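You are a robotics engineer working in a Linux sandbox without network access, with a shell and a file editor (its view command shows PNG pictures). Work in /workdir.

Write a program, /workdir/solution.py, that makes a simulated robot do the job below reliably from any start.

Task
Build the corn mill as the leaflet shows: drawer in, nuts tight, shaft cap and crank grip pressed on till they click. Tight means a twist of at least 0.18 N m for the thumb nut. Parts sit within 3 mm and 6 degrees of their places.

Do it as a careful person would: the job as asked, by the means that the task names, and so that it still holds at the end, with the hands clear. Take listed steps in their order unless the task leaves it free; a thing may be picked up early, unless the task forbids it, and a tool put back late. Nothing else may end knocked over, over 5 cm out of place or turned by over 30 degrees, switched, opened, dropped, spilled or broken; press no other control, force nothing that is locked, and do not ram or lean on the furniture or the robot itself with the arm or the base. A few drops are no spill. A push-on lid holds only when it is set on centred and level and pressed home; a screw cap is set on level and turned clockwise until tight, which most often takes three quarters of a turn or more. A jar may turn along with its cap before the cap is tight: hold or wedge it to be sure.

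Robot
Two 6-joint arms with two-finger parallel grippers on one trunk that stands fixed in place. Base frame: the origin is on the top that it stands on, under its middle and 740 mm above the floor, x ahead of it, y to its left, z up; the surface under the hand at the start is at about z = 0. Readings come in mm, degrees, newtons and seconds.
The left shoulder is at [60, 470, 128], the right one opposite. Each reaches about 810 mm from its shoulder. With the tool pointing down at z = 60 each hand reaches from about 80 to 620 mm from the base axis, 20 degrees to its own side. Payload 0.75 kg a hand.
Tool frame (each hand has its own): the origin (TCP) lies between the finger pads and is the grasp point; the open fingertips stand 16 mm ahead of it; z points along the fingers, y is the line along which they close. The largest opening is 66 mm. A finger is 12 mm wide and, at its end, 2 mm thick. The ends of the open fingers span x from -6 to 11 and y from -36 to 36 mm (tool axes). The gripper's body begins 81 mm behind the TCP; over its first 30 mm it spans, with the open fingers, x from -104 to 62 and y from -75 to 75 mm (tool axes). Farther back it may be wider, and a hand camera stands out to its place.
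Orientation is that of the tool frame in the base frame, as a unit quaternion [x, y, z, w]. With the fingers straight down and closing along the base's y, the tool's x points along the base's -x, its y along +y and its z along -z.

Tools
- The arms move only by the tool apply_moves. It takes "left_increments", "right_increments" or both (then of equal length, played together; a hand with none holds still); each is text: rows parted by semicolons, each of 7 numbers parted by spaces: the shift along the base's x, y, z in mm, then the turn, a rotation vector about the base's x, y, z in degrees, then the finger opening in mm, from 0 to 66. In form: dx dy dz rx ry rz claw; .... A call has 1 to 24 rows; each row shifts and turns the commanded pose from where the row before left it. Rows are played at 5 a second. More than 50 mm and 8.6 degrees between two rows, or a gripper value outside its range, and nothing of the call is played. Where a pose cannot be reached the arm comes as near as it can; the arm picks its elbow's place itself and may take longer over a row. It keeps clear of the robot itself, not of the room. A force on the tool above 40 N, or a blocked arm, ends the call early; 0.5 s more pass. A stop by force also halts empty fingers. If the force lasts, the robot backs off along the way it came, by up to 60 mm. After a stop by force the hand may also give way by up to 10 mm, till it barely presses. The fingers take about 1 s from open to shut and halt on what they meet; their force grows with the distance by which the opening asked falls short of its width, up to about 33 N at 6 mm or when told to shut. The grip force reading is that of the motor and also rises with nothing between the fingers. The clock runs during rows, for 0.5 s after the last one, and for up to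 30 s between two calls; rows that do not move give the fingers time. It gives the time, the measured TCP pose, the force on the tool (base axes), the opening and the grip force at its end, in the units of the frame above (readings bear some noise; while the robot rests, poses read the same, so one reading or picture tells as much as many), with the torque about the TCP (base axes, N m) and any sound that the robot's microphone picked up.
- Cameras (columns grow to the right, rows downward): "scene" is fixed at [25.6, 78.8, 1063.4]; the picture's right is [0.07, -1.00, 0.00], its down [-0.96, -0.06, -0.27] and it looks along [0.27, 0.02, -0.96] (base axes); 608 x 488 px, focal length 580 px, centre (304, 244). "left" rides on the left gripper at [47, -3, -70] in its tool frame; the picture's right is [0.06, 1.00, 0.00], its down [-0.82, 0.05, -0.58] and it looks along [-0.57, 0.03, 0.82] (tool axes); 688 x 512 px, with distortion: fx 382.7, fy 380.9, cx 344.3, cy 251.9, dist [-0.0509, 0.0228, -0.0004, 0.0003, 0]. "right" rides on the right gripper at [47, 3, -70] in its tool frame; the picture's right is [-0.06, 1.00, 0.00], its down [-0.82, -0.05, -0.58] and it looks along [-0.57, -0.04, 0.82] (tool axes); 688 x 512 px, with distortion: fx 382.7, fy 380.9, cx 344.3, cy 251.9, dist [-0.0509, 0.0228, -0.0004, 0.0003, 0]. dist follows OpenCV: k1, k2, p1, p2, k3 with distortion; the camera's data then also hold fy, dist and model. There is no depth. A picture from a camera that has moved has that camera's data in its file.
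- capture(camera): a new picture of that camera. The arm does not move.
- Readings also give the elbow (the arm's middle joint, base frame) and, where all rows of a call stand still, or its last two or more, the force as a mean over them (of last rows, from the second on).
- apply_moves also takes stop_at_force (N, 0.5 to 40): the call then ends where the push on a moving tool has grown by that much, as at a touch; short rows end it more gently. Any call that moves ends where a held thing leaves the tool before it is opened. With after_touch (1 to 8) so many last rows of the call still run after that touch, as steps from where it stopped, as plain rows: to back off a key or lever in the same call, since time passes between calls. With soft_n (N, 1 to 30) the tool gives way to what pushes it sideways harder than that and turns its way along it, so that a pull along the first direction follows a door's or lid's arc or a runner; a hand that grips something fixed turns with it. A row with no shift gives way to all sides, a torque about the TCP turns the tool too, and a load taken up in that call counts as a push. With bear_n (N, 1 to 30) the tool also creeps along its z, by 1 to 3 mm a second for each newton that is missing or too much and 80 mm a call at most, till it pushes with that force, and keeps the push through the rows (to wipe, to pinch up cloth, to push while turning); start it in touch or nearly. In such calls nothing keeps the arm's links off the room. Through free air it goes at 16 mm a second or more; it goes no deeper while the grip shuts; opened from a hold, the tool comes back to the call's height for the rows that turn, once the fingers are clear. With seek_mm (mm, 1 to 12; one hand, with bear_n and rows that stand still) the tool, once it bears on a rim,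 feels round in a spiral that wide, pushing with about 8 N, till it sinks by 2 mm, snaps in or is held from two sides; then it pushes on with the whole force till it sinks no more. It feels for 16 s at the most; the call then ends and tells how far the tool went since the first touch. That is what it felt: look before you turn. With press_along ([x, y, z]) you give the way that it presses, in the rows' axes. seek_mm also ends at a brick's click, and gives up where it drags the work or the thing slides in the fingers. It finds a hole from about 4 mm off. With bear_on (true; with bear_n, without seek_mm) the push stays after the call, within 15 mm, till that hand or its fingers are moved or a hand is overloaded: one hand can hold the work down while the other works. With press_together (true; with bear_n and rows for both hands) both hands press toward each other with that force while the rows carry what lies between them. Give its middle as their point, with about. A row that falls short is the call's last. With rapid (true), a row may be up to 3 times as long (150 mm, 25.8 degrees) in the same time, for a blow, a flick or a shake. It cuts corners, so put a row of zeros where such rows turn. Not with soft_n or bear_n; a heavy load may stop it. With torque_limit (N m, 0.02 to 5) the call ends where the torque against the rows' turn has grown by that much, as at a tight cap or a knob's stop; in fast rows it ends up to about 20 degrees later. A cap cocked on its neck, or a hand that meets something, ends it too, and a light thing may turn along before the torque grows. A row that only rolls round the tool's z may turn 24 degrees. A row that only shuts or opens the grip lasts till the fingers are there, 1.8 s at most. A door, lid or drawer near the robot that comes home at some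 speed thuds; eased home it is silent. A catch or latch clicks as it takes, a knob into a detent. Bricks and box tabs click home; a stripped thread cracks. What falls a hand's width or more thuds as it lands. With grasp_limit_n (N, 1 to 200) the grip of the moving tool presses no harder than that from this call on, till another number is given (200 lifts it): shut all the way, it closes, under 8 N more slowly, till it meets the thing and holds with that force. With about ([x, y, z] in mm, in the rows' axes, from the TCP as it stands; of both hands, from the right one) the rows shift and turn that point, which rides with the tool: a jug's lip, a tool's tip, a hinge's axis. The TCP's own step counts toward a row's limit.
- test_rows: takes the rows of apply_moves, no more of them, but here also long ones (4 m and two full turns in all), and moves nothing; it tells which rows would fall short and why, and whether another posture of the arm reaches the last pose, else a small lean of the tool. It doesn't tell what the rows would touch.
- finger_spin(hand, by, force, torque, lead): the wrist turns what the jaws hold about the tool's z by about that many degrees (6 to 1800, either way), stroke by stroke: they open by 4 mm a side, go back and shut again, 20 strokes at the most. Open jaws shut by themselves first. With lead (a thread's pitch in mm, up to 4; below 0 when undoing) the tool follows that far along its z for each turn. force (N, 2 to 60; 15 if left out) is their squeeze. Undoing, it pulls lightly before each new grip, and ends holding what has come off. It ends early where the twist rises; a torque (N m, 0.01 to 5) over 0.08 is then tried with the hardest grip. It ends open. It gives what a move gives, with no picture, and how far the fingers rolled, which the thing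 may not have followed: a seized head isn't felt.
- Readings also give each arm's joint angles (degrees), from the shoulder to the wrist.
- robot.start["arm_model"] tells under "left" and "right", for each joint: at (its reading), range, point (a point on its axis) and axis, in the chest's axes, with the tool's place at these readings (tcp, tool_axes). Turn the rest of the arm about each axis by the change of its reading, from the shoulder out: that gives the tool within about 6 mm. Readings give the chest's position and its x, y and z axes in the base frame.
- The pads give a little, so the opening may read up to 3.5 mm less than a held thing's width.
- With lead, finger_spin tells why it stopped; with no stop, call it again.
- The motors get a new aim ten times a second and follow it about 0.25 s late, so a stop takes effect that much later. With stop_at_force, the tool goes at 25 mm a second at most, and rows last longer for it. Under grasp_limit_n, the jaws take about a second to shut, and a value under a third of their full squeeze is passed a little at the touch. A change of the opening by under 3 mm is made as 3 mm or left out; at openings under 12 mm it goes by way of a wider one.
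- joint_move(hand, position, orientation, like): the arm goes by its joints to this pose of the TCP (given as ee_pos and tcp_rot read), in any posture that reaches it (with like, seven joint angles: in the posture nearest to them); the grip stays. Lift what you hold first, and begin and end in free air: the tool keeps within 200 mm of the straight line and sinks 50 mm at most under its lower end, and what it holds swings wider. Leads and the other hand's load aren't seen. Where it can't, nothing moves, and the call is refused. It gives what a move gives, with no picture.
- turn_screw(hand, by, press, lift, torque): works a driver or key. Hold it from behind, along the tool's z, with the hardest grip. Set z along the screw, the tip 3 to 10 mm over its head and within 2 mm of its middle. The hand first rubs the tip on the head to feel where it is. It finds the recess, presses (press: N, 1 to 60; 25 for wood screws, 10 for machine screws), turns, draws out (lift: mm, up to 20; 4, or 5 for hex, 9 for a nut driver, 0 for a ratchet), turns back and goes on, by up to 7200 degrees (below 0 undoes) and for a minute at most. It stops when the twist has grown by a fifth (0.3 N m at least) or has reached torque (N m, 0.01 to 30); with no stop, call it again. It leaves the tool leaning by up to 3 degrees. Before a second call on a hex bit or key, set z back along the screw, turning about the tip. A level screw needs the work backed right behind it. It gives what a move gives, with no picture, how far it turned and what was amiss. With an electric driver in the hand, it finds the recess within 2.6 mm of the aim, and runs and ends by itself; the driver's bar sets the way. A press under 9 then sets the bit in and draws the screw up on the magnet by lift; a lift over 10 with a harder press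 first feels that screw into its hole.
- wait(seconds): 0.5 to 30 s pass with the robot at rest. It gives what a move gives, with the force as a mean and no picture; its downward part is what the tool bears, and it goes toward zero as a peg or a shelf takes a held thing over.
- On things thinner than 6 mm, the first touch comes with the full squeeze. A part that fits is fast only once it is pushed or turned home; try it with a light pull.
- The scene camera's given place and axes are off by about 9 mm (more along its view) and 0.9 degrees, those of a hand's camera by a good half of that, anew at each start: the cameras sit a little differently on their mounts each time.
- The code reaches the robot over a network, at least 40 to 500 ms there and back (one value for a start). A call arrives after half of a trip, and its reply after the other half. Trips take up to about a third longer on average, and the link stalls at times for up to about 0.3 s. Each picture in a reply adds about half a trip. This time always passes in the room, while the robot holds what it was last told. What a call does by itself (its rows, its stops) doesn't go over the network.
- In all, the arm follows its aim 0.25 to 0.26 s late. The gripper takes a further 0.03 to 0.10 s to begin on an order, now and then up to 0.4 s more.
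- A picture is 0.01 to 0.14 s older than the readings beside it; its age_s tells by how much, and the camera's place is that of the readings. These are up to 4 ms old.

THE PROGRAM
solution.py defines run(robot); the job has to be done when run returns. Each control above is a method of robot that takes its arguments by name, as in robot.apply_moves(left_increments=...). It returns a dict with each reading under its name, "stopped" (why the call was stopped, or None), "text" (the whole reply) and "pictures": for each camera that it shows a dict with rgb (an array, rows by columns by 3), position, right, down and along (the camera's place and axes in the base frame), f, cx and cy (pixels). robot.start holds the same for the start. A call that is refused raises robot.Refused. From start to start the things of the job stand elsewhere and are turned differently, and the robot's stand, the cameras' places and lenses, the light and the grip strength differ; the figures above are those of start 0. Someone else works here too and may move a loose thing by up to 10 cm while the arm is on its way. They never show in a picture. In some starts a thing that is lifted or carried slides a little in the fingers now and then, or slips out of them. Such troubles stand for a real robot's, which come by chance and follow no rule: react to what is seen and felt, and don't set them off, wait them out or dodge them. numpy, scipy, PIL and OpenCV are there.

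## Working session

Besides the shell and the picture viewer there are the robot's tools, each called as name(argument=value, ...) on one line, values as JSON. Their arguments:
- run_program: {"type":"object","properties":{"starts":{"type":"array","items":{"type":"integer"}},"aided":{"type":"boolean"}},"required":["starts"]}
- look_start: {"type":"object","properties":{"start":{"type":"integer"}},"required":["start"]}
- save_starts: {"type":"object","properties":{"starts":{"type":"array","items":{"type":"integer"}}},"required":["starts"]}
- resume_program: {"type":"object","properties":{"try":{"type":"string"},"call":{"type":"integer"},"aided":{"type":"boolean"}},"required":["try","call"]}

Start 0 reads:
time_s: 0.0
left_ee_pos: [270.8, 99.7, 291.7]
left_tcp_rot: [0.003, 1.0, 0.006, -0.003]
left_force: [0.8, -0.2, 0.6]
left_wrist_torque: [-0.02, -0.02, 0.0]
left_grip_width: 66.0
left_gripper_force: 0.1
left_joint angles: [60.3, 16.8, 0.0, 55.0, 0.0, 109.0, 60.0]
left_elbow: [131.1, 345.0, 398.0]
right_ee_pos: [349.5, -228.4, 246.9]
right_tcp_rot: [-0.003, 1.0, -0.003, -0.005]
right_force: [0.2, 0.1, 0.5]
right_wrist_torque: [0.0, 0.05, -0.02]
right_grip_width: 66.0
right_gripper_force: 0.1
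right_joint angles: [39.8, 4.1, 0.0, 81.5, 0.1, 95.2, 39.5]
right_elbow: [122.0, -418.0, 422.9]
chest position: [-0.1, -0.2, 128.0]
chest axes: [[1.0, 0.0, 0.0], [0.0, 1.0, 0.0], [0.0, 0.0, 1.0]]
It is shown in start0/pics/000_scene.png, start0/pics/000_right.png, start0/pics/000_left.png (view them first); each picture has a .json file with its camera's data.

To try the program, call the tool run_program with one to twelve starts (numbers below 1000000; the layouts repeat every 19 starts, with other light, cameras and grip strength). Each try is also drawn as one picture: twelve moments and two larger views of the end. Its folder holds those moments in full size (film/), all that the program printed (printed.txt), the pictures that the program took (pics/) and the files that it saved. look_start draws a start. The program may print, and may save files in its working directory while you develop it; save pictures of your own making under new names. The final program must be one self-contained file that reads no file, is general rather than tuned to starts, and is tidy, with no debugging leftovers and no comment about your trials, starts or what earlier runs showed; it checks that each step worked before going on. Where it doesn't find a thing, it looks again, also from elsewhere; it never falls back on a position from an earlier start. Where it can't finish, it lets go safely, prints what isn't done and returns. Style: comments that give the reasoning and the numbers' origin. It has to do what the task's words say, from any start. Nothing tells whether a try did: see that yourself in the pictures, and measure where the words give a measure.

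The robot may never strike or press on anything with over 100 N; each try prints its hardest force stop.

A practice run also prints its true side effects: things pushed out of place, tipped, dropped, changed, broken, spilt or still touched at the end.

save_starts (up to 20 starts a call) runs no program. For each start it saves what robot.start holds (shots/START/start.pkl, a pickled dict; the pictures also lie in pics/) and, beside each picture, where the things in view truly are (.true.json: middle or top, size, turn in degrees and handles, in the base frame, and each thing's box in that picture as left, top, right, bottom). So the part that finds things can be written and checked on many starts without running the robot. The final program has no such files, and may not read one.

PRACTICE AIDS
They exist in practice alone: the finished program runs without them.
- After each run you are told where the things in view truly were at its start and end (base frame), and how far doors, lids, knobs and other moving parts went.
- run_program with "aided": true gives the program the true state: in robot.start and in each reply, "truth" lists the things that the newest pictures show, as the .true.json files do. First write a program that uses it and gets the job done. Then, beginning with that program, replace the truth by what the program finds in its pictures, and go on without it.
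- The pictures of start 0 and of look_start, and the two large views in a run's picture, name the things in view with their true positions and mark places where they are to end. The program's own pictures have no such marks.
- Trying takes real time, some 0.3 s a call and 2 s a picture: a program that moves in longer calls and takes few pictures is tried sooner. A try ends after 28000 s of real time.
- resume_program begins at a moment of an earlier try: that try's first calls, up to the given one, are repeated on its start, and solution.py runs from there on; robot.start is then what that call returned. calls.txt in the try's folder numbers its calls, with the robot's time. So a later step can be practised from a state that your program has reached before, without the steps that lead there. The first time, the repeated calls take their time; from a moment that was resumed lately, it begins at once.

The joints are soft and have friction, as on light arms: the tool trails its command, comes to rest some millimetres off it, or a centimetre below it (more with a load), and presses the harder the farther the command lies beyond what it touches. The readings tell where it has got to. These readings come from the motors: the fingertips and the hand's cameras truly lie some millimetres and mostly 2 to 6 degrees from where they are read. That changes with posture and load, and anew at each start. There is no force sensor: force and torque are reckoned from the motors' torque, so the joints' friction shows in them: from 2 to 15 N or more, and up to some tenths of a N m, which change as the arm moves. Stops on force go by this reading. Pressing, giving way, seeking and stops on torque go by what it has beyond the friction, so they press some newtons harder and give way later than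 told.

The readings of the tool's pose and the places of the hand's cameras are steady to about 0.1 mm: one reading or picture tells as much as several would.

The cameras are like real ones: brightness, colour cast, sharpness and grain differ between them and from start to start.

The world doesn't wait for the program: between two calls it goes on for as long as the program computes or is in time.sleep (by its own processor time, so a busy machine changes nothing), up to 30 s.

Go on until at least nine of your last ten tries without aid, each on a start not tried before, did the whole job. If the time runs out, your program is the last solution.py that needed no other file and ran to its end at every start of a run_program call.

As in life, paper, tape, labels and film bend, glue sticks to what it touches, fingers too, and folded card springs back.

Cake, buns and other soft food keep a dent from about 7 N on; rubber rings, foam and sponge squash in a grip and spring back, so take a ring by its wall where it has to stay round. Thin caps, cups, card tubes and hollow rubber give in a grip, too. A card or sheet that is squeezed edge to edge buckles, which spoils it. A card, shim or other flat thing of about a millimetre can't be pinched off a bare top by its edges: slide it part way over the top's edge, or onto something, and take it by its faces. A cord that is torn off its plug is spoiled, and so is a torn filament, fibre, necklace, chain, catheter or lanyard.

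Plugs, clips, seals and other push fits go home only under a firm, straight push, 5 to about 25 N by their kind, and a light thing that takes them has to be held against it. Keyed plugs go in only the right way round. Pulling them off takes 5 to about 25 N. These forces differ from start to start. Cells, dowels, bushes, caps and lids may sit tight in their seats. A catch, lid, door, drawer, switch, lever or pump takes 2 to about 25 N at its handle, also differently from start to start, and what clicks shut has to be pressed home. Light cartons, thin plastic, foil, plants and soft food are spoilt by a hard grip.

```bash
cd /workdir; ls -laR . | head -50; cat start0/pics/*.json; nproc; free -g; python3 --version
```

```text
.:
total 16
drwxr-xr-x  4 agent agent 4096 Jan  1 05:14 .
drwxr-xr-x 22 root  root  4096 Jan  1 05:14 ..
drwxr-xr-x  2 agent agent 4096 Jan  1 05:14 pics
drwxr-xr-x  3 agent agent 4096 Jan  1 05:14 start0

./pics:
total 8
drwxr-xr-x 2 agent agent 4096 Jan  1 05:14 .
drwxr-xr-x 4 agent agent 4096 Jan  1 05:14 ..

./start0:
total 12
drwxr-xr-x 3 agent agent 4096 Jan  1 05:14 .
drwxr-xr-x 4 agent agent 4096 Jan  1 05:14 ..
drwxr-xr-x 2 agent agent 4096 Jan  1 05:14 pics

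./start0/pics:
total 1364
drwxr-xr-x 2 agent agent   4096 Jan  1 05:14 .
drwxr-xr-x 3 agent agent   4096 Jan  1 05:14 ..
-rw-r--r-- 1 agent agent    273 Jan  1  1970 000_left.json
-rw-r--r-- 1 agent agent 483447 Jan  1  1970 000_left.png
-rw-r--r-- 1 agent agent    277 Jan  1  1970 000_right.json
-rw-r--r-- 1 agent agent 435102 Jan  1  1970 000_right.png
-rw-r--r-- 1 agent agent    194 Jan  1  1970 000_scene.json
-rw-r--r-- 1 agent agent 450559 Jan  1  1970 000_scene.png
{"position": [224.1, 96.6, 362.3], "right": [-0.0552, 0.9984, 0.0124], "down": [0.8204, 0.0382, 0.5706], "along": [0.5692, 0.0417, -0.8211], "f": 382.7, "cx": 344.3, "cy": 251.9, "fy": 380.9, "dist": [-0.0509, 0.0228, -0.0004, 0.0003, 0], "model": "radial", "age_s": 0.055}{"position": [303.1, -225.5, 316.7], "right": [0.0545, 0.9984, -0.0082], "down": [0.8222, -0.0403, 0.5679], "along": [0.5667, -0.0377, -0.8231], "f": 382.7, "cx": 344.3, "cy": 251.9, "fy": 380.9, "dist": [-0.0509, 0.0228, -0.0004, 0.0003, 0], "model": "radial", "age_s": 0.032}{"position": [25.6, 78.8, 1063.4], "right": [0.0654, -0.9979, 0.0], "down": [-0.9604, -0.0629, -0.2714], "along": [0.2709, 0.0177, -0.9625], "f": 580.2, "cx": 304.0, "cy": 244.0, "age_s": 0.042}2
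               total        used        free      shared  buff/cache   available
Mem:               3           0           3           0           0           3
Swap:              0           0           0
Python 3.13.15
```

View /workdir/start0/pics/000_scene.png

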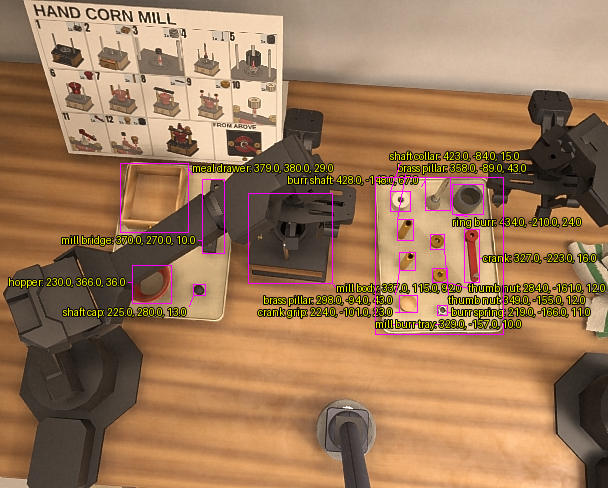

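View /workdir/start0/pics/000_right.png

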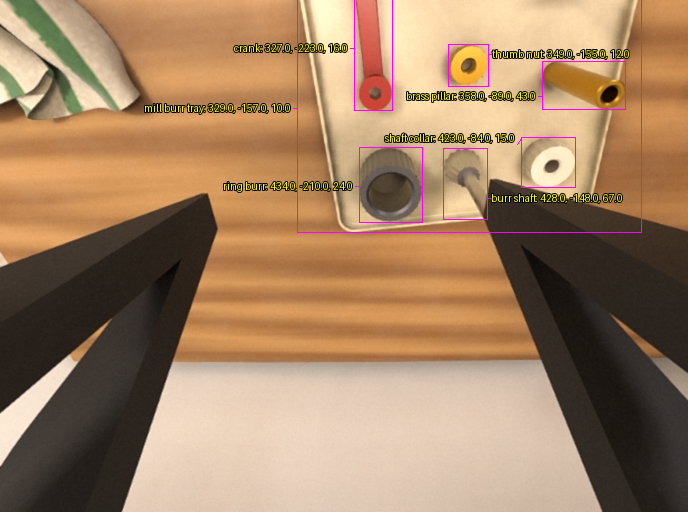

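View /workdir/start0/pics/000_left.png

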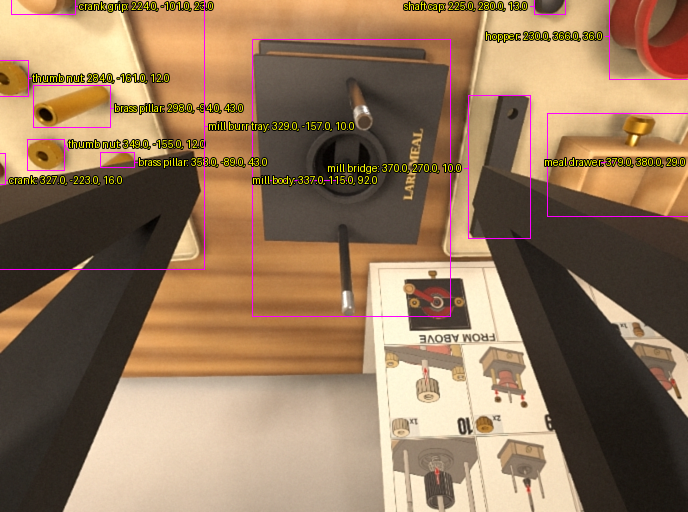

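save_starts(starts=[0,1,2,3,4,5,6,7,8,9,10,11,12,13,14,15,16,17,18])

```text
shots/0: start.pkl, pics/000_scene.true.json, pics/000_right.true.json, pics/000_left.true.json
shots/1: start.pkl, pics/000_scene.true.json, pics/000_right.true.json, pics/000_left.true.json
shots/2: start.pkl, pics/000_scene.true.json, pics/000_right.true.json, pics/000_left.true.json
shots/3: start.pkl, pics/000_scene.true.json, pics/000_right.true.json, pics/000_left.true.json
shots/4: start.pkl, pics/000_scene.true.json, pics/000_right.true.json, pics/000_left.true.json
shots/5: start.pkl, pics/000_scene.true.json, pics/000_right.true.json, pics/000_left.true.json
shots/6: start.pkl, pics/000_scene.true.json, pics/000_right.true.json, pics/000_left.true.json
shots/7: start.pkl, pics/000_scene.true.json, pics/000_right.true.json, pics/000_left.true.json
shots/8: start.pkl, pics/000_scene.true.json, pics/000_right.true.json, pics/000_left.true.json
shots/9: start.pkl, pics/000_scene.true.json, pics/000_right.true.json, pics/000_left.true.json
shots/10: start.pkl, pics/000_scene.true.json, pics/000_right.true.json, pics/000_left.true.json
shots/11: start.pkl, pics/000_scene.true.json, pics/000_right.true.json, pics/000_left.true.json
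shots/12: start.pkl, pics/000_scene.true.json, pics/000_right.true.json, pics/000_left.true.json
shots/13: start.pkl, pics/000_scene.true.json, pics/000_right.true.json, pics/000_left.true.json
shots/14: start.pkl, pics/000_scene.true.json, pics/000_right.true.json, pics/000_left.true.json
shots/15: start.pkl, pics/000_scene.true.json, pics/000_right.true.json, pics/000_left.true.json
shots/16: start.pkl, pics/000_scene.true.json, pics/000_right.true.json, pics/000_left.true.json
shots/17: start.pkl, pics/000_scene.true.json, pics/000_right.true.json, pics/000_left.true.json
shots/18: start.pkl, pics/000_scene.true.json, pics/000_right.true.json, pics/000_left.true.json
```

```bash
cd /workdir; ls -R shots/0; cat shots/0/pics/000_scene.true.json; echo; python3 -c "
import pickle
d=pickle.load(open('shots/0/start.pkl','rb'))
for k,v in d.items():
    if k=='pictures':
        for c,p in v.items(): print(c,{a:(b if a!='rgb' else b.shape) for a,b in p.items()})
    else: print(k,':',v)
"; pip list 2>/dev/null
```

```text
shots/0:
pics
start.pkl

shots/0/pics:
000_left.json
000_left.png
000_left.true.json
000_right.json
000_right.png
000_right.true.json
000_scene.json
000_scene.png
000_scene.true.json
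{"time_s": 0.0, "things": [{"name": "mill body", "centre": [337.0, 115.0, 92.0], "size": [156.0, 140.0, 184.0], "yaw": 178.0, "tilt": 0, "foot_top_z": [0.0, 184.0], "box": [248, 193, 332, 283]}, {"name": "meal drawer", "centre": [379.0, 380.0, 29.0], "size": [102.0, 141.0, 49.0], "yaw": -90.0, "tilt": 0, "foot_top_z": [4.0, 53.0], "box": [120, 163, 188, 232]}, {"name": "burr spring", "centre": [219.0, -166.0, 11.0], "size": [16.0, 16.0, 14.0], "yaw": -85.0, "tilt": 0, "foot_top_z": [4.0, 18.0], "box": [437, 305, 447, 315]}, {"name": "burr shaft", "centre": [428.0, -148.0, 67.0], "size": [31.0, 31.0, 126.0], "yaw": -85.0, "tilt": 0, "foot_top_z": [4.0, 130.0], "box": [425, 177, 450, 210]}, {"name": "ring burr", "centre": [434.0, -210.0, 24.0], "size": [48.0, 48.0, 40.0], "yaw": -85.0, "tilt": 0, "foot_top_z": [4.0, 44.0], "box": [452, 184, 483, 214]}, {"name": "hopper", "centre": [230.0, 366.0, 36.0], "size": [87.0, 85.0, 64.0], "yaw": 150.0, "tilt": 0, "foot_top_z": [4.0, 68.0], "box": [132, 265, 171, 303]}, {"name": "brass pillar", "centre": [298.0, -94.0, 43.0], "size": [16.0, 16.0, 78.0], "yaw": -85.0, "tilt": 0, "foot_top_z": [4.0, 82.0], "box": [399, 252, 415, 270]}, {"name": "brass pillar", "centre": [358.0, -89.0, 43.0], "size": [16.0, 16.0, 78.0], "yaw": -85.0, "tilt": 0, "foot_top_z": [4.0, 82.0], "box": [397, 219, 413, 240]}, {"name": "mill bridge", "centre": [370.0, 270.0, 10.0], "size": [24.0, 144.0, 12.0], "yaw": -90.0, "tilt": 0, "foot_top_z": [4.0, 16.0], "box": [202, 179, 224, 253]}, {"name": "shaft collar", "centre": [423.0, -84.0, 15.0], "size": [34.0, 34.0, 22.0], "yaw": -85.0, "tilt": 0, "foot_top_z": [4.0, 26.0], "box": [390, 191, 410, 211]}, {"name": "crank", "centre": [327.0, -223.0, 16.0], "size": [21.0, 99.0, 24.0], "yaw": -85.0, "tilt": 0, "foot_top_z":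 [4.0, 28.0], "box": [464, 229, 479, 282]}, {"name": "thumb nut", "centre": [284.0, -161.0, 12.0], "size": [26.0, 25.0, 16.0], "yaw": -85.0, "tilt": 0, "foot_top_z": [4.0, 20.0], "box": [432, 268, 447, 282]}, {"name": "thumb nut", "centre": [349.0, -155.0, 12.0], "size": [26.0, 25.0, 16.0], "yaw": -85.0, "tilt": 0, "foot_top_z": [4.0, 20.0], "box": [430, 234, 444, 249]}, {"name": "crank grip", "centre": [224.0, -101.0, 23.0], "size": [30.0, 30.0, 37.0], "yaw": -85.0, "tilt": 0, "foot_top_z": [4.0, 41.0], "box": [399, 295, 417, 312]}, {"name": "shaft cap", "centre": [225.0, 280.0, 13.0], "size": [18.0, 18.0, 17.0], "yaw": -90.0, "tilt": 0, "foot_top_z": [4.0, 21.0], "box": [193, 284, 205, 295]}, {"name": "mill burr tray", "centre": [329.0, -157.0, 10.0], "size": [220.0, 300.0, 20.0], "yaw": -85.0, "tilt": 0, "foot_top_z": [0.0, 20.0], "box": [375, 177, 503, 334]}]}
stopped : None
text : time_s: 0.0
left_ee_pos: [270.8, 99.7, 291.7]
left_tcp_rot: [0.003, 1.0, 0.006, -0.003]
left_force: [0.8, -0.2, 0.6]
left_wrist_torque: [-0.02, -0.02, 0.0]
left_grip_width: 66.0
left_gripper_force: 0.1
left_joint angles: [60.3, 16.8, 0.0, 55.0, 0.0, 109.0, 60.0]
left_elbow: [131.1, 345.0, 398.0]
right_ee_pos: [349.5, -228.4, 246.9]
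right_tcp_rot: [-0.003, 1.0, -0.003, -0.005]
right_force: [0.2, 0.1, 0.5]
right_wrist_torque: [0.0, 0.05, -0.02]
right_grip_width: 66.0
right_gripper_force: 0.1
right_joint angles: [39.8, 4.1, 0.0, 81.5, 0.1, 95.2, 39.5]
right_elbow: [122.0, -418.0, 422.9]
chest position: [-0.1, -0.2, 128.0]
chest axes: [[1.0, 0.0, 0.0], [0.0, 1.0, 0.0], [0.0, 0.0, 1.0]]
time_s : 0.0
left_ee_pos : [270.8, 99.7, 291.7]
left_tcp_rot : [0.003, 1.0, 0.006, -0.003]
left_force : [0.8, -0.2, 0.6]
left_wrist_torque : [-0.02, -0.02, 0.0]
left_grip_width : 66.0
left_gripper_force : 0.1
left_joint angles : [60.3, 16.8, 0.0, 55.0, 0.0, 109.0, 60.0]
left_elbow : [131.1, 345.0, 398.0]
right_ee_pos : [349.5, -228.4, 246.9]
right_tcp_rot : [-0.003, 1.0, -0.003, -0.005]
right_force : [0.2, 0.1, 0.5]
right_wrist_torque : [0.0, 0.05, -0.02]
right_grip_width : 66.0
right_gripper_force : 0.1
right_joint angles : [39.8, 4.1, 0.0, 81.5, 0.1, 95.2, 39.5]
right_elbow : [122.0, -418.0, 422.9]
chest position : [-0.1, -0.2, 128.0]
chest axes : [[1.0, 0.0, 0.0], [0.0, 1.0, 0.0], [0.0, 0.0, 1.0]]
scene {'position': array([  25.6,   78.8, 1063.4]), 'right': array([ 0.0654, -0.9979,  0.    ]), 'down': array([-0.9604, -0.0629, -0.2714]), 'along': array([ 0.2709,  0.0177, -0.9625]), 'f': 580.2, 'cx': 304.0, 'cy': 244.0, 'age_s': 0.042, 'rgb': (488, 608, 3)}
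right {'position': array([ 303.1, -225.5,  316.7]), 'right': array([ 0.0545,  0.9984, -0.0082]), 'down': array([ 0.8222, -0.0403,  0.5679]), 'along': array([ 0.5667, -0.0377, -0.8231]), 'f': 382.7, 'cx': 344.3, 'cy': 251.9, 'fy': 380.9, 'dist': array([-0.0509,  0.0228, -0.0004,  0.0003,  0.    ]), 'model': 'radial', 'age_s': 0.032, 'rgb': (512, 688, 3)}
left {'position': array([224.1,  96.6, 362.3]), 'right': array([-0.0552,  0.9984,  0.0124]), 'down': array([0.8204, 0.0382, 0.5706]), 'along': array([ 0.5692,  0.0417, -0.8211]), 'f': 382.7, 'cx': 344.3, 'cy': 251.9, 'fy': 380.9, 'dist': array([-0.0509,  0.0228, -0.0004,  0.0003,  0.    ]), 'model': 'radial', 'age_s': 0.055, 'rgb': (512, 688, 3)}
arm_model : {'left': {'at': [60.34, 16.82, 0.0, 55.05, 0.01, 108.97, 59.99], 'range': [[-175.0, 175.0], [-104.0, 70.0], [0.0, 0.0], [2.0, 178.0], [-175.0, 175.0], [-105.0, 126.0], [-175.0, 175.0]], 'point': [[60.0, 470.0, -48.0], [60.0, 470.0, 0.0], [60.0, 470.0, 0.0], [131.2, 345.0, 270.0], [225.2, 179.9, 332.2], [272.2, 97.3, 363.4], [271.5, 98.6, 258.6]], 'axis': [[0.0, 0.0, -1.0], [0.869, 0.4949, 0.0], [0.0, 0.0, 0.0], [0.869, 0.4949, 0.0], [-0.4703, 0.8258, -0.3113], [0.869, 0.4948, -0.0002], [0.0073, -0.0125, 0.9999]], 'slides': [False, False, False, False, False, False, False], 'tcp': [270.9, 99.8, 163.6], 'tool_axes': [[-1.0, 0.0054, 0.0066], [0.0054, 0.9999, 0.0125], [-0.0065, 0.0125, -0.9999]]}, 'right': {'at': [39.84, 4.06, 0.0, 81.46, 0.07, 95.21, 39.55], 'range': [[-175.0, 175.0], [-104.0, 70.0], [0.0, 0.0], [2.0, 178.0], [-175.0, 175.0], [-105.0, 126.0], [-175.0, 175.0]], 'point': [[60.0, -470.0, -48.0], [60.0, -470.0, 0.0], [60.0, -470.0, 0.0], [121.9, -418.4, 295.1], [275.0, -290.6, 310.7], [351.6, -226.8, 318.5], [350.5, -227.5, 213.8]], 'axis': [[0.0, 0.0, 1.0],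 [-0.6406, 0.7679, 0.0], [0.0, 0.0, 0.0], [-0.6406, 0.7679, 0.0], [0.7655, 0.6387, 0.0781], [-0.6407, 0.7678, 0.0012], [-0.0105, -0.0072, -0.9999]], 'slides': [False, False, False, False, False, False, False], 'tcp': [349.5, -228.2, 118.8], 'tool_axes': [[-0.9999, -0.0044, 0.0098], [-0.0045, 1.0, -0.0072], [-0.0097, -0.0072, -0.9999]]}}
```

```bash
cd /workdir; python3 -c "
from PIL import Image
ims=[Image.open(f'shots/{i}/pics/000_scene.png') for i in range(19)]
for k in range(0,19,6):
    W=Image.new('RGB',(608*3,488*2))
    for j,im in enumerate(ims[k:k+6]): W.paste(im,((j%3)*608,(j//3)*488))
    W.save(f'/tmp/m{k}.png')
"; python3 -c "import numpy,scipy,cv2,PIL;print(numpy.__version__,scipy.__version__,cv2.__version__,PIL.__version__)"; python3 -c "import matplotlib"; which gcc g++
```

```text
2.3.5 1.16.1 4.12.0 12.3.0Traceback (most recent call last):
  File "<string>", line 1, in <module>
    import matplotlib
ModuleNotFoundError: No module named 'matplotlib'
which: no gcc in (/usr/local/sbin:/usr/local/bin:/usr/sbin:/usr/bin:/sbin:/bin)
which: no g++ in (/usr/local/sbin:/usr/local/bin:/usr/sbin:/usr/bin:/sbin:/bin)
```

View /tmp/m0.png

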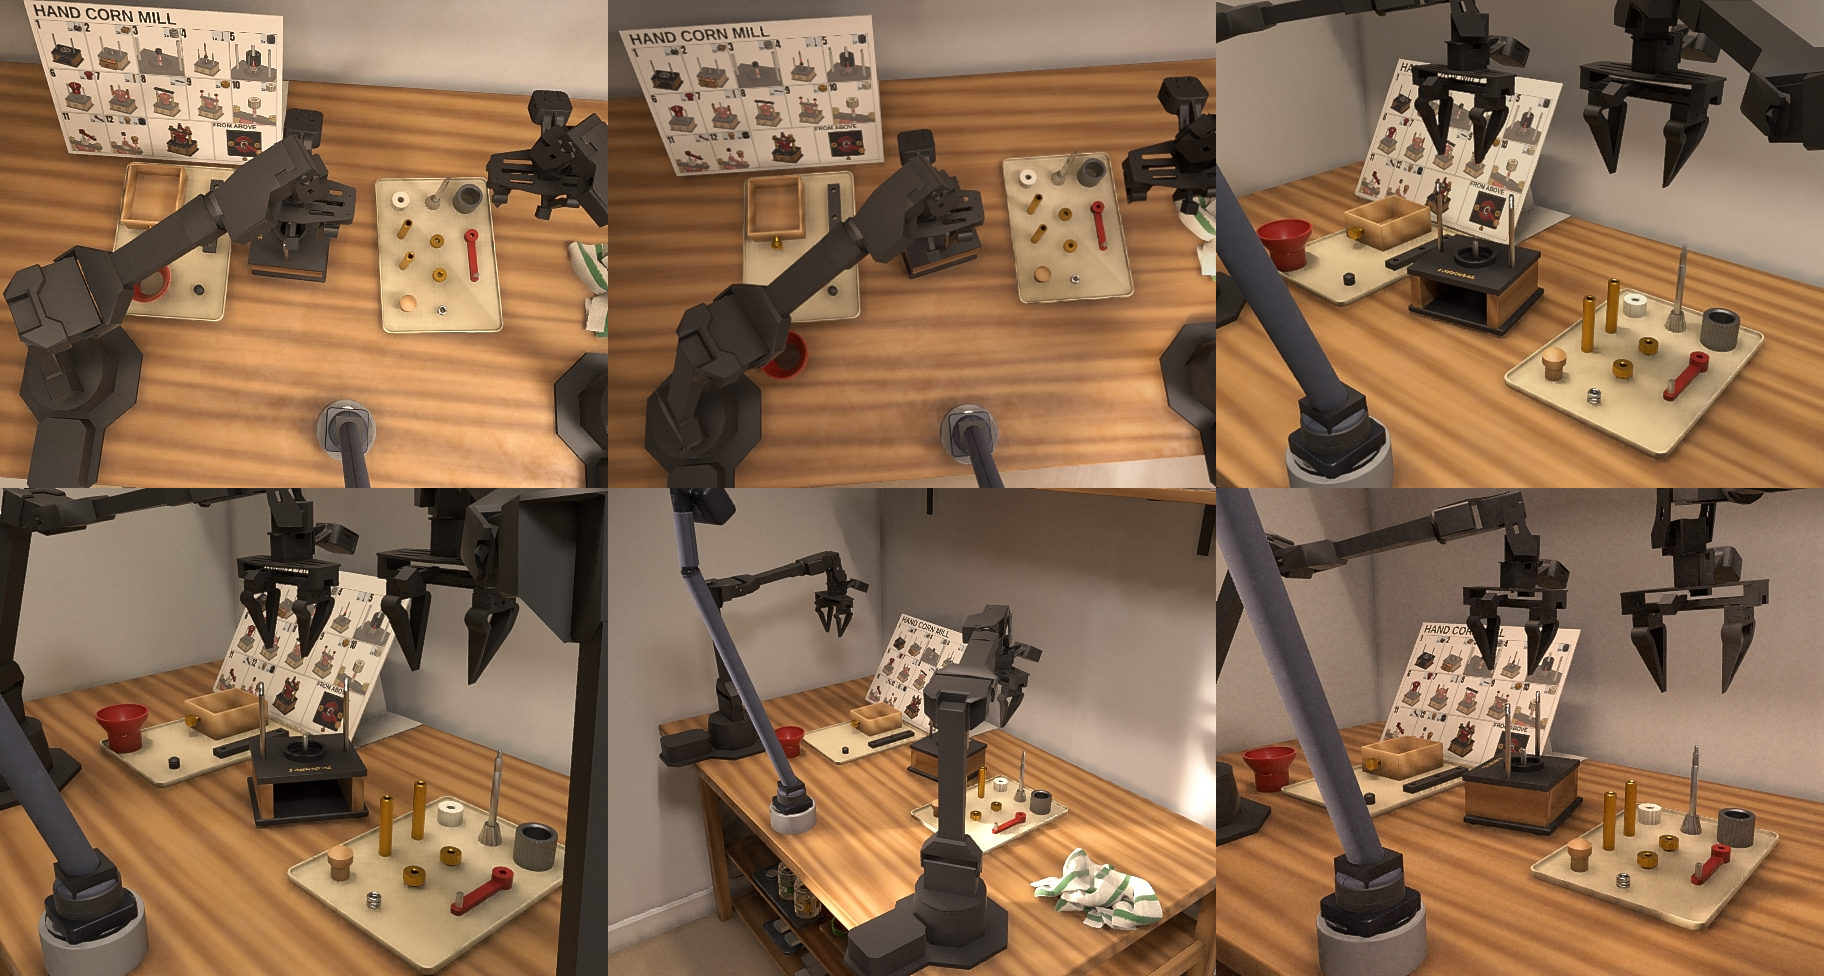

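View /tmp/m6.png

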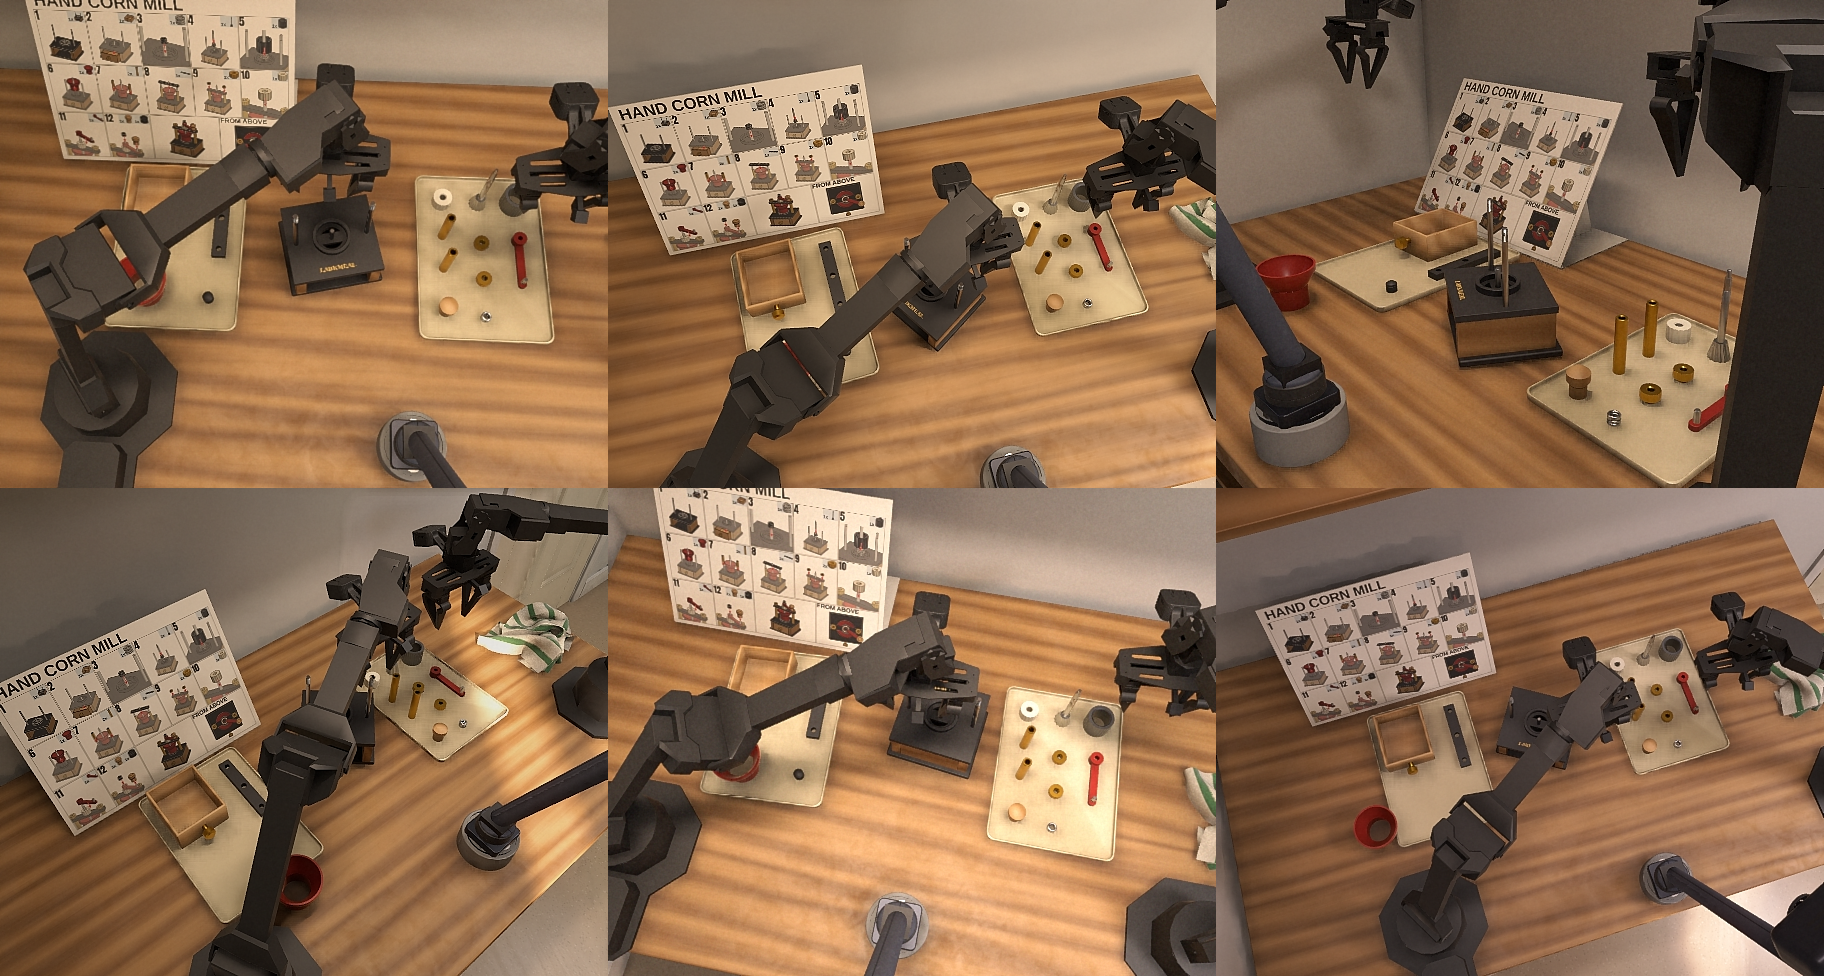

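View /tmp/m12.png

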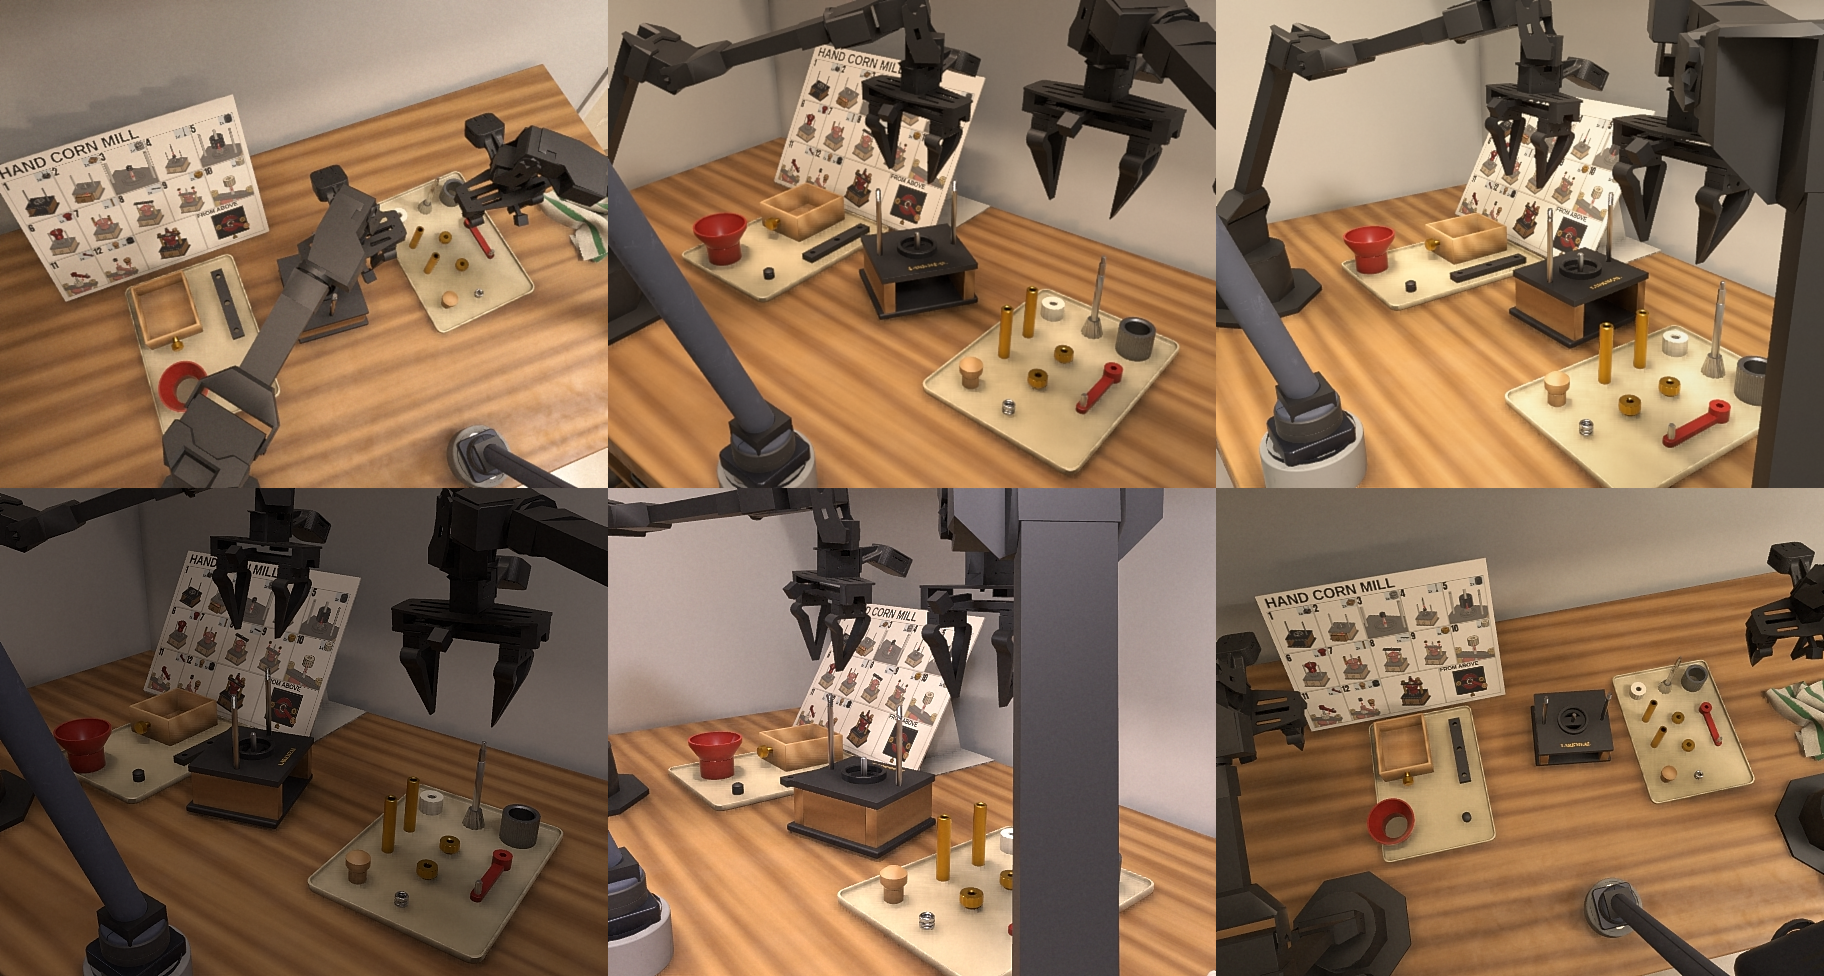

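```bash
cd /workdir; cat > /tmp/tab.py <<'E'
import json,pickle,numpy as np
from collections import defaultdict
for s in range(19):
    T={}
    for c in ['scene','left','right']:
        for t in json.load(open(f'shots/{s}/pics/000_{c}.true.json'))['things']:
            T[(t['name'],tuple(t['centre']))]=t
    d=pickle.load(open(f'shots/{s}/start.pkl','rb'))
    print('---',s,d['left_ee_pos'],d['right_ee_pos'],d['chest position'],np.round(d['pictures']['scene']['position']), d['arm_model']['left']['point'][1], d['arm_model']['right']['point'][1])
    print('; '.join(f"{k[0].replace('mill ','').replace('shaft ','')} {int(k[1][0])},{int(k[1][1])},{int(t['yaw'])}" for k,t in sorted(T.items())))
E
python3 /tmp/tab.py
```

```text
--- 0 [270.8, 99.7, 291.7] [349.5, -228.4, 246.9] [-0.1, -0.2, 128.0] [  26.   79. 1063.] [60.0, 470.0, 0.0] [60.0, -470.0, 0.0]
brass pillar 298,-94,-85; brass pillar 358,-89,-85; burr shaft 428,-148,-85; burr spring 219,-166,-85; crank 327,-223,-85; crank grip 224,-101,-85; hopper 230,366,150; meal drawer 379,380,-90; body 337,115,178; bridge 370,270,-90; burr tray 329,-157,-85; ring burr 434,-210,-85; cap 225,280,-90; collar 423,-84,-85; thumb nut 284,-161,-85; thumb nut 349,-155,-85
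--- 1 [283.0, 55.1, 278.7] [316.7, -273.4, 320.4] [-0.1, 0.0, 128.1] [  42.  101. 1079.] [60.0, 470.0, 0.0] [60.0, -470.0, 0.0]
brass pillar 348,-168,-90; brass pillar 408,-168,-90; burr shaft 472,-233,-90; burr spring 262,-232,-90; crank 365,-299,-90; crank grip 273,-167,-90; hopper 157,315,-140; meal drawer 429,330,-90; body 378,32,14; bridge 420,220,-90; burr tray 372,-233,-90; ring burr 472,-295,-90; cap 275,230,-90; collar 473,-168,-90; thumb nut 327,-233,-90; thumb nut 392,-233,-90
--- 2 [328.4, 128.5, 246.3] [325.5, -136.0, 277.5] [0.1, 0.1, 128.1] [-293. -451.  479.] [60.0, 470.0, 0.0] [60.0, -470.0, 0.0]
brass pillar 345,-65,-90; brass pillar 405,-65,-90; burr shaft 470,-130,-90; burr spring 260,-130,-90; crank 363,-196,-90; crank grip 270,-65,-90; hopper 252,459,158; meal drawer 427,425,-91; body 351,132,-78; bridge 415,315,-91; burr tray 370,-130,-90; ring burr 470,-192,-90; cap 271,328,-91; collar 470,-65,-90; thumb nut 325,-130,-90; thumb nut 390,-130,-90
--- 3 [334.6, 111.4, 245.2] [314.7, -159.6, 276.6] [-0.1, -0.2, 128.0] [-180. -552.  451.] [60.0, 470.0, 0.0] [60.0, -470.0, 0.0]
brass pillar 345,-65,-90; brass pillar 405,-65,-90; burr shaft 470,-130,-90; burr spring 260,-130,-90; crank 363,-196,-90; crank grip 270,-65,-90; hopper 253,457,120; meal drawer 429,430,-90; body 364,113,-31; bridge 420,320,-90; burr tray 370,-130,-90; ring burr 470,-192,-90; cap 275,330,-90; collar 470,-65,-90; thumb nut 325,-130,-90; thumb nut 390,-130,-90
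--- 4 [396.7, 470.9, 273.4] [310.8, -279.3, 279.1] [0.1, -0.1, 127.8] [ -570. -1200.   803.] [60.0, 470.0, 0.0] [60.0, -470.0, 0.0]
brass pillar 349,-168,-88; brass pillar 409,-166,-88; burr shaft 476,-228,-88; burr spring 267,-236,-88; crank 371,-298,-88; crank grip 274,-171,-88; hopper 154,320,138; meal drawer 429,330,-90; body 433,-9,102; bridge 420,220,-90; burr tray 376,-232,-88; ring burr 479,-290,-88; cap 275,230,-90; collar 474,-163,-88; thumb nut 331,-233,-88; thumb nut 396,-231,-88
--- 5 [339.8, 93.8, 245.0] [305.2, -176.2, 246.9] [0.1, 0.1, 128.0] [-344. -422.  340.] [60.0, 470.0, 0.0] [60.0, -470.0, 0.0]
brass pillar 345,-65,-90; brass pillar 405,-65,-90; burr shaft 470,-130,-90; burr spring 260,-130,-90; crank 363,-196,-90; crank grip 270,-65,-90; hopper 235,539,150; meal drawer 430,430,-90; body 394,107,-167; bridge 420,320,-90; burr tray 370,-130,-90; ring burr 470,-192,-90; cap 275,330,-90; collar 470,-65,-90; thumb nut 325,-130,-90; thumb nut 390,-130,-90
--- 6 [320.1, 148.4, 245.6] [308.2, -170.8, 246.4] [0.0, 0.1, 127.8] [ -88.  159. 1040.] [60.0, 470.0, 0.0] [60.0, -470.0, 0.0]
brass pillar 295,-65,-90; brass pillar 355,-65,-90; burr shaft 420,-130,-90; burr spring 210,-130,-90; crank 313,-196,-90; crank grip 220,-65,-90; hopper 235,435,-90; meal drawer 379,430,-90; body 317,130,-77; bridge 370,320,-90; burr tray 320,-130,-90; ring burr 420,-192,-90; cap 225,330,-90; collar 420,-65,-90; thumb nut 275,-130,-90; thumb nut 340,-130,-90
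--- 7 [286.1, 33.3, 244.8] [342.8, -238.7, 246.9] [0.1, -0.0, 128.1] [ -15.  177. 1044.] [60.0, 470.0, 0.0] [60.0, -470.0, 0.0]
brass pillar 345,-162,-90; brass pillar 405,-161,-90; burr shaft 470,-226,-90; burr spring 260,-227,-90; crank 363,-293,-90; crank grip 270,-162,-90; hopper 248,328,-53; meal drawer 420,333,-87; body 336,54,-145; bridge 417,223,-87; burr tray 370,-226,-90; ring burr 471,-288,-90; cap 272,224,-87; collar 470,-161,-90; thumb nut 325,-227,-90; thumb nut 390,-226,-90
--- 8 [397.4, 469.6, 302.0] [299.5, -292.2, 307.3] [0.1, 0.1, 128.0] [-261. -599.  483.] [60.0, 470.0, 0.0] [60.0, -470.0, 0.0]
brass pillar 346,-168,-93; brass pillar 406,-171,-93; burr shaft 468,-239,-93; burr spring 258,-229,-93; crank 357,-300,-93; crank grip 271,-164,-93; hopper 144,311,-148; meal drawer 430,330,-90; body 307,10,-123; bridge 420,220,-90; burr tray 368,-234,-93; ring burr 465,-301,-93; cap 275,230,-90; collar 471,-174,-93; thumb nut 323,-232,-93; thumb nut 388,-235,-93
--- 9 [286.5, 33.4, 245.3] [304.9, -177.8, 246.8] [-0.0, -0.0, 127.9] [-157.  536.  892.] [60.0, 470.0, 0.0] [60.0, -470.0, 0.0]
brass pillar 295,-115,-90; brass pillar 355,-115,-90; burr shaft 420,-180,-90; burr spring 210,-180,-90; crank 313,-246,-90; crank grip 220,-115,-90; hopper 141,321,-29; meal drawer 380,380,-90; body 355,48,-132; bridge 370,270,-90; burr tray 320,-180,-90; ring burr 420,-242,-90; cap 225,280,-90; collar 420,-115,-90; thumb nut 275,-180,-90; thumb nut 340,-180,-90
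--- 10 [287.4, 26.4, 244.7] [351.5, -301.5, 247.6] [0.0, 0.0, 128.0] [ -72.  -31. 1052.] [60.0, 470.0, 0.0] [60.0, -470.0, 0.0]
brass pillar 295,-165,-90; brass pillar 355,-165,-90; burr shaft 420,-230,-90; burr spring 210,-230,-90; crank 313,-296,-90; crank grip 220,-165,-90; hopper 216,327,146; meal drawer 369,333,-87; body 349,-7,83; bridge 366,222,-87; burr tray 320,-230,-90; ring burr 420,-292,-90; cap 221,224,-87; collar 420,-165,-90; thumb nut 275,-230,-90; thumb nut 340,-230,-90
--- 11 [272.6, 93.3, 289.9] [303.7, -180.4, 246.1] [-0.1, 0.1, 127.9] [ -35.  327. 1397.] [60.0, 470.0, 0.0] [60.0, -470.0, 0.0]
brass pillar 345,-65,-90; brass pillar 405,-65,-90; burr shaft 470,-130,-90; burr spring 260,-130,-90; crank 363,-196,-90; crank grip 270,-65,-90; hopper 267,528,-26; meal drawer 429,430,-90; body 376,150,-122; bridge 420,320,-90; burr tray 370,-130,-90; ring burr 470,-192,-90; cap 275,330,-90; collar 470,-65,-90; thumb nut 325,-130,-90; thumb nut 390,-130,-90
--- 12 [329.9, 124.7, 245.7] [328.5, -127.3, 246.0] [-0.1, 0.1, 127.8] [  54.  308. 1058.] [60.0, 470.0, 0.0] [60.0, -470.0, 0.0]
brass pillar 346,-74,-86; brass pillar 405,-70,-86; burr shaft 475,-131,-86; burr spring 265,-145,-86; crank 372,-204,-86; crank grip 271,-79,-86; hopper 285,435,-90; meal drawer 429,430,-90; body 368,143,175; bridge 420,320,-90; burr tray 375,-138,-86; ring burr 479,-193,-86; cap 275,330,-90; collar 470,-66,-86; thumb nut 330,-141,-86; thumb nut 395,-136,-86
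--- 13 [341.9, 85.5, 245.2] [306.9, -175.5, 291.6] [0.1, 0.1, 128.0] [-279. -429.  568.] [60.0, 470.0, 0.0] [60.0, -470.0, 0.0]
brass pillar 345,-72,-92; brass pillar 405,-74,-92; burr shaft 468,-141,-92; burr spring 258,-134,-92; crank 359,-204,-92; crank grip 270,-70,-92; hopper 269,438,12; meal drawer 429,430,-90; body 402,126,-34; bridge 420,320,-90; burr tray 368,-138,-92; ring burr 466,-203,-92; cap 275,330,-90; collar 470,-76,-92; thumb nut 323,-136,-92; thumb nut 388,-138,-92
--- 14 [339.1, 94.0, 245.1] [300.0, -185.9, 246.7] [-0.0, 0.1, 128.0] [-142. -564.  452.] [60.0, 470.0, 0.0] [60.0, -470.0, 0.0]
brass pillar 345,-55,-91; brass pillar 405,-55,-91; burr shaft 469,-121,-91; burr spring 259,-118,-91; crank 361,-186,-91; crank grip 270,-54,-91; hopper 263,455,50; meal drawer 429,430,-90; body 435,102,2; bridge 420,320,-90; burr tray 369,-120,-91; ring burr 468,-183,-91; cap 275,330,-90; collar 470,-56,-91; thumb nut 324,-119,-91; thumb nut 389,-120,-91
--- 15 [332.8, 115.7, 271.4] [309.7, -167.8, 246.8] [-0.1, 0.1, 128.0] [-293. -427.  521.] [60.0, 470.0, 0.0] [60.0, -470.0, 0.0]
brass pillar 348,-69,-88; brass pillar 408,-68,-88; burr shaft 475,-131,-88; burr spring 265,-137,-88; crank 369,-200,-88; crank grip 273,-72,-88; hopper 256,432,-64; meal drawer 429,430,-90; body 351,164,18; bridge 420,320,-90; burr tray 375,-134,-88; ring burr 477,-193,-88; cap 275,330,-90; collar 473,-66,-88; thumb nut 330,-135,-88; thumb nut 395,-133,-88
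--- 16 [321.1, 145.6, 246.0] [330.3, -123.2, 245.8] [-0.0, 0.2, 128.1] [-119. -602.  373.] [60.0, 470.0, 0.0] [60.0, -470.0, 0.0]
brass pillar 346,-63,-87; brass pillar 406,-60,-87; burr shaft 474,-121,-87; burr spring 265,-133,-87; crank 371,-193,-87; crank grip 271,-68,-87; hopper 281,447,-90; meal drawer 425,442,-90; body 356,119,108; bridge 416,332,-90; burr tray 375,-127,-87; ring burr 478,-183,-87; cap 271,342,-90; collar 471,-56,-87; thumb nut 330,-129,-87; thumb nut 395,-126,-87
--- 17 [300.7, 470.2, 322.7] [289.9, -301.7, 327.8] [-0.1, 0.0, 128.0] [ -68.  181. 1041.] [60.0, 470.0, 0.0] [60.0, -470.0, 0.0]
brass pillar 297,-181,-90; brass pillar 357,-182,-90; burr shaft 422,-247,-90; burr spring 212,-246,-90; crank 314,-312,-90; crank grip 222,-181,-90; hopper 232,366,-105; meal drawer 379,330,-90; body 358,-14,-98; bridge 370,220,-90; burr tray 322,-246,-90; ring burr 422,-309,-90; cap 225,230,-90; collar 422,-182,-90; thumb nut 277,-246,-90; thumb nut 342,-247,-90
--- 18 [327.6, 130.3, 245.6] [323.2, -140.3, 245.4] [0.1, -0.0, 128.0] [-133.  589.  879.] [60.0, 470.0, 0.0] [60.0, -470.0, 0.0]
brass pillar 345,-65,-90; brass pillar 405,-65,-90; burr shaft 470,-130,-90; burr spring 260,-130,-90; crank 363,-196,-90; crank grip 270,-65,-90; hopper 253,448,73; meal drawer 423,423,-88; body 337,127,-178; bridge 417,312,-88; burr tray 370,-130,-90; ring burr 470,-192,-90; cap 272,318,-88; collar 470,-65,-90; thumb nut 325,-130,-90; thumb nut 390,-130,-90
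```

look_start(start=13)

```text
time_s: 0.0
left_ee_pos: [341.9, 85.5, 245.2]
left_tcp_rot: [0.003, 1.0, 0.006, -0.005]
left_force: [0.6, -0.3, 0.2]
left_wrist_torque: [0.01, 0.03, 0.01]
left_grip_width: 66.0
left_gripper_force: 0.1
left_joint angles: [53.7, 27.2, 0.0, 47.8, 0.0, 105.9, 53.4]
left_elbow: [171.8, 316.9, 368.0]
right_ee_pos: [306.9, -175.5, 291.6]
right_tcp_rot: [-0.003, 1.0, -0.005, -0.004]
right_force: [0.6, 0.0, -0.1]
right_wrist_torque: [0.0, 0.0, -0.02]
right_grip_width: 66.0
right_gripper_force: 0.2
right_joint angles: [50.0, 7.1, 0.0, 68.8, 0.0, 104.9, 49.7]
right_elbow: [122.0, -395.8, 418.0]
chest position: [0.1, 0.1, 128.0]
chest axes: [[1.0, 0.0004, 0.0], [-0.0004, 1.0, 0.0], [0.0, 0.0, 1.0]]
pictures: runs/002_start13/pics/000_scene.png, runs/002_start13/pics/000_right.png, runs/002_start13/pics/000_left.png
```

View /workdir/runs/002_start13/pics/000_scene.png

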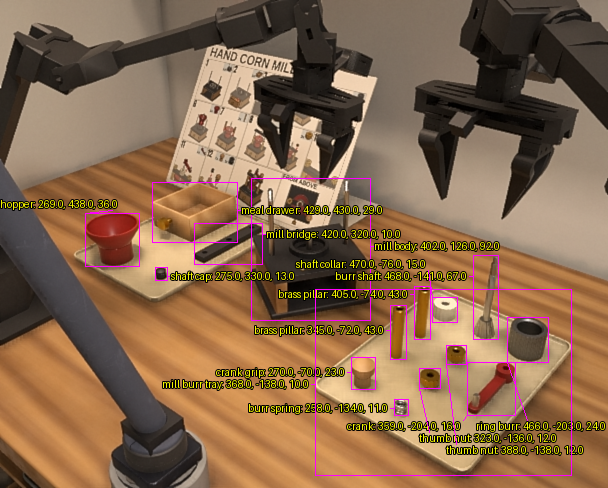

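```bash
cd /workdir; ls runs runs/*; python3 -c "
from PIL import Image
im=Image.open('shots/14/pics/000_scene.png').crop((100,190,608,488)).resize((508*3,298*3),Image.LANCZOS); im.save('/tmp/a.png')"
```

```text
runs:
002_start13

runs/002_start13:
pics
```

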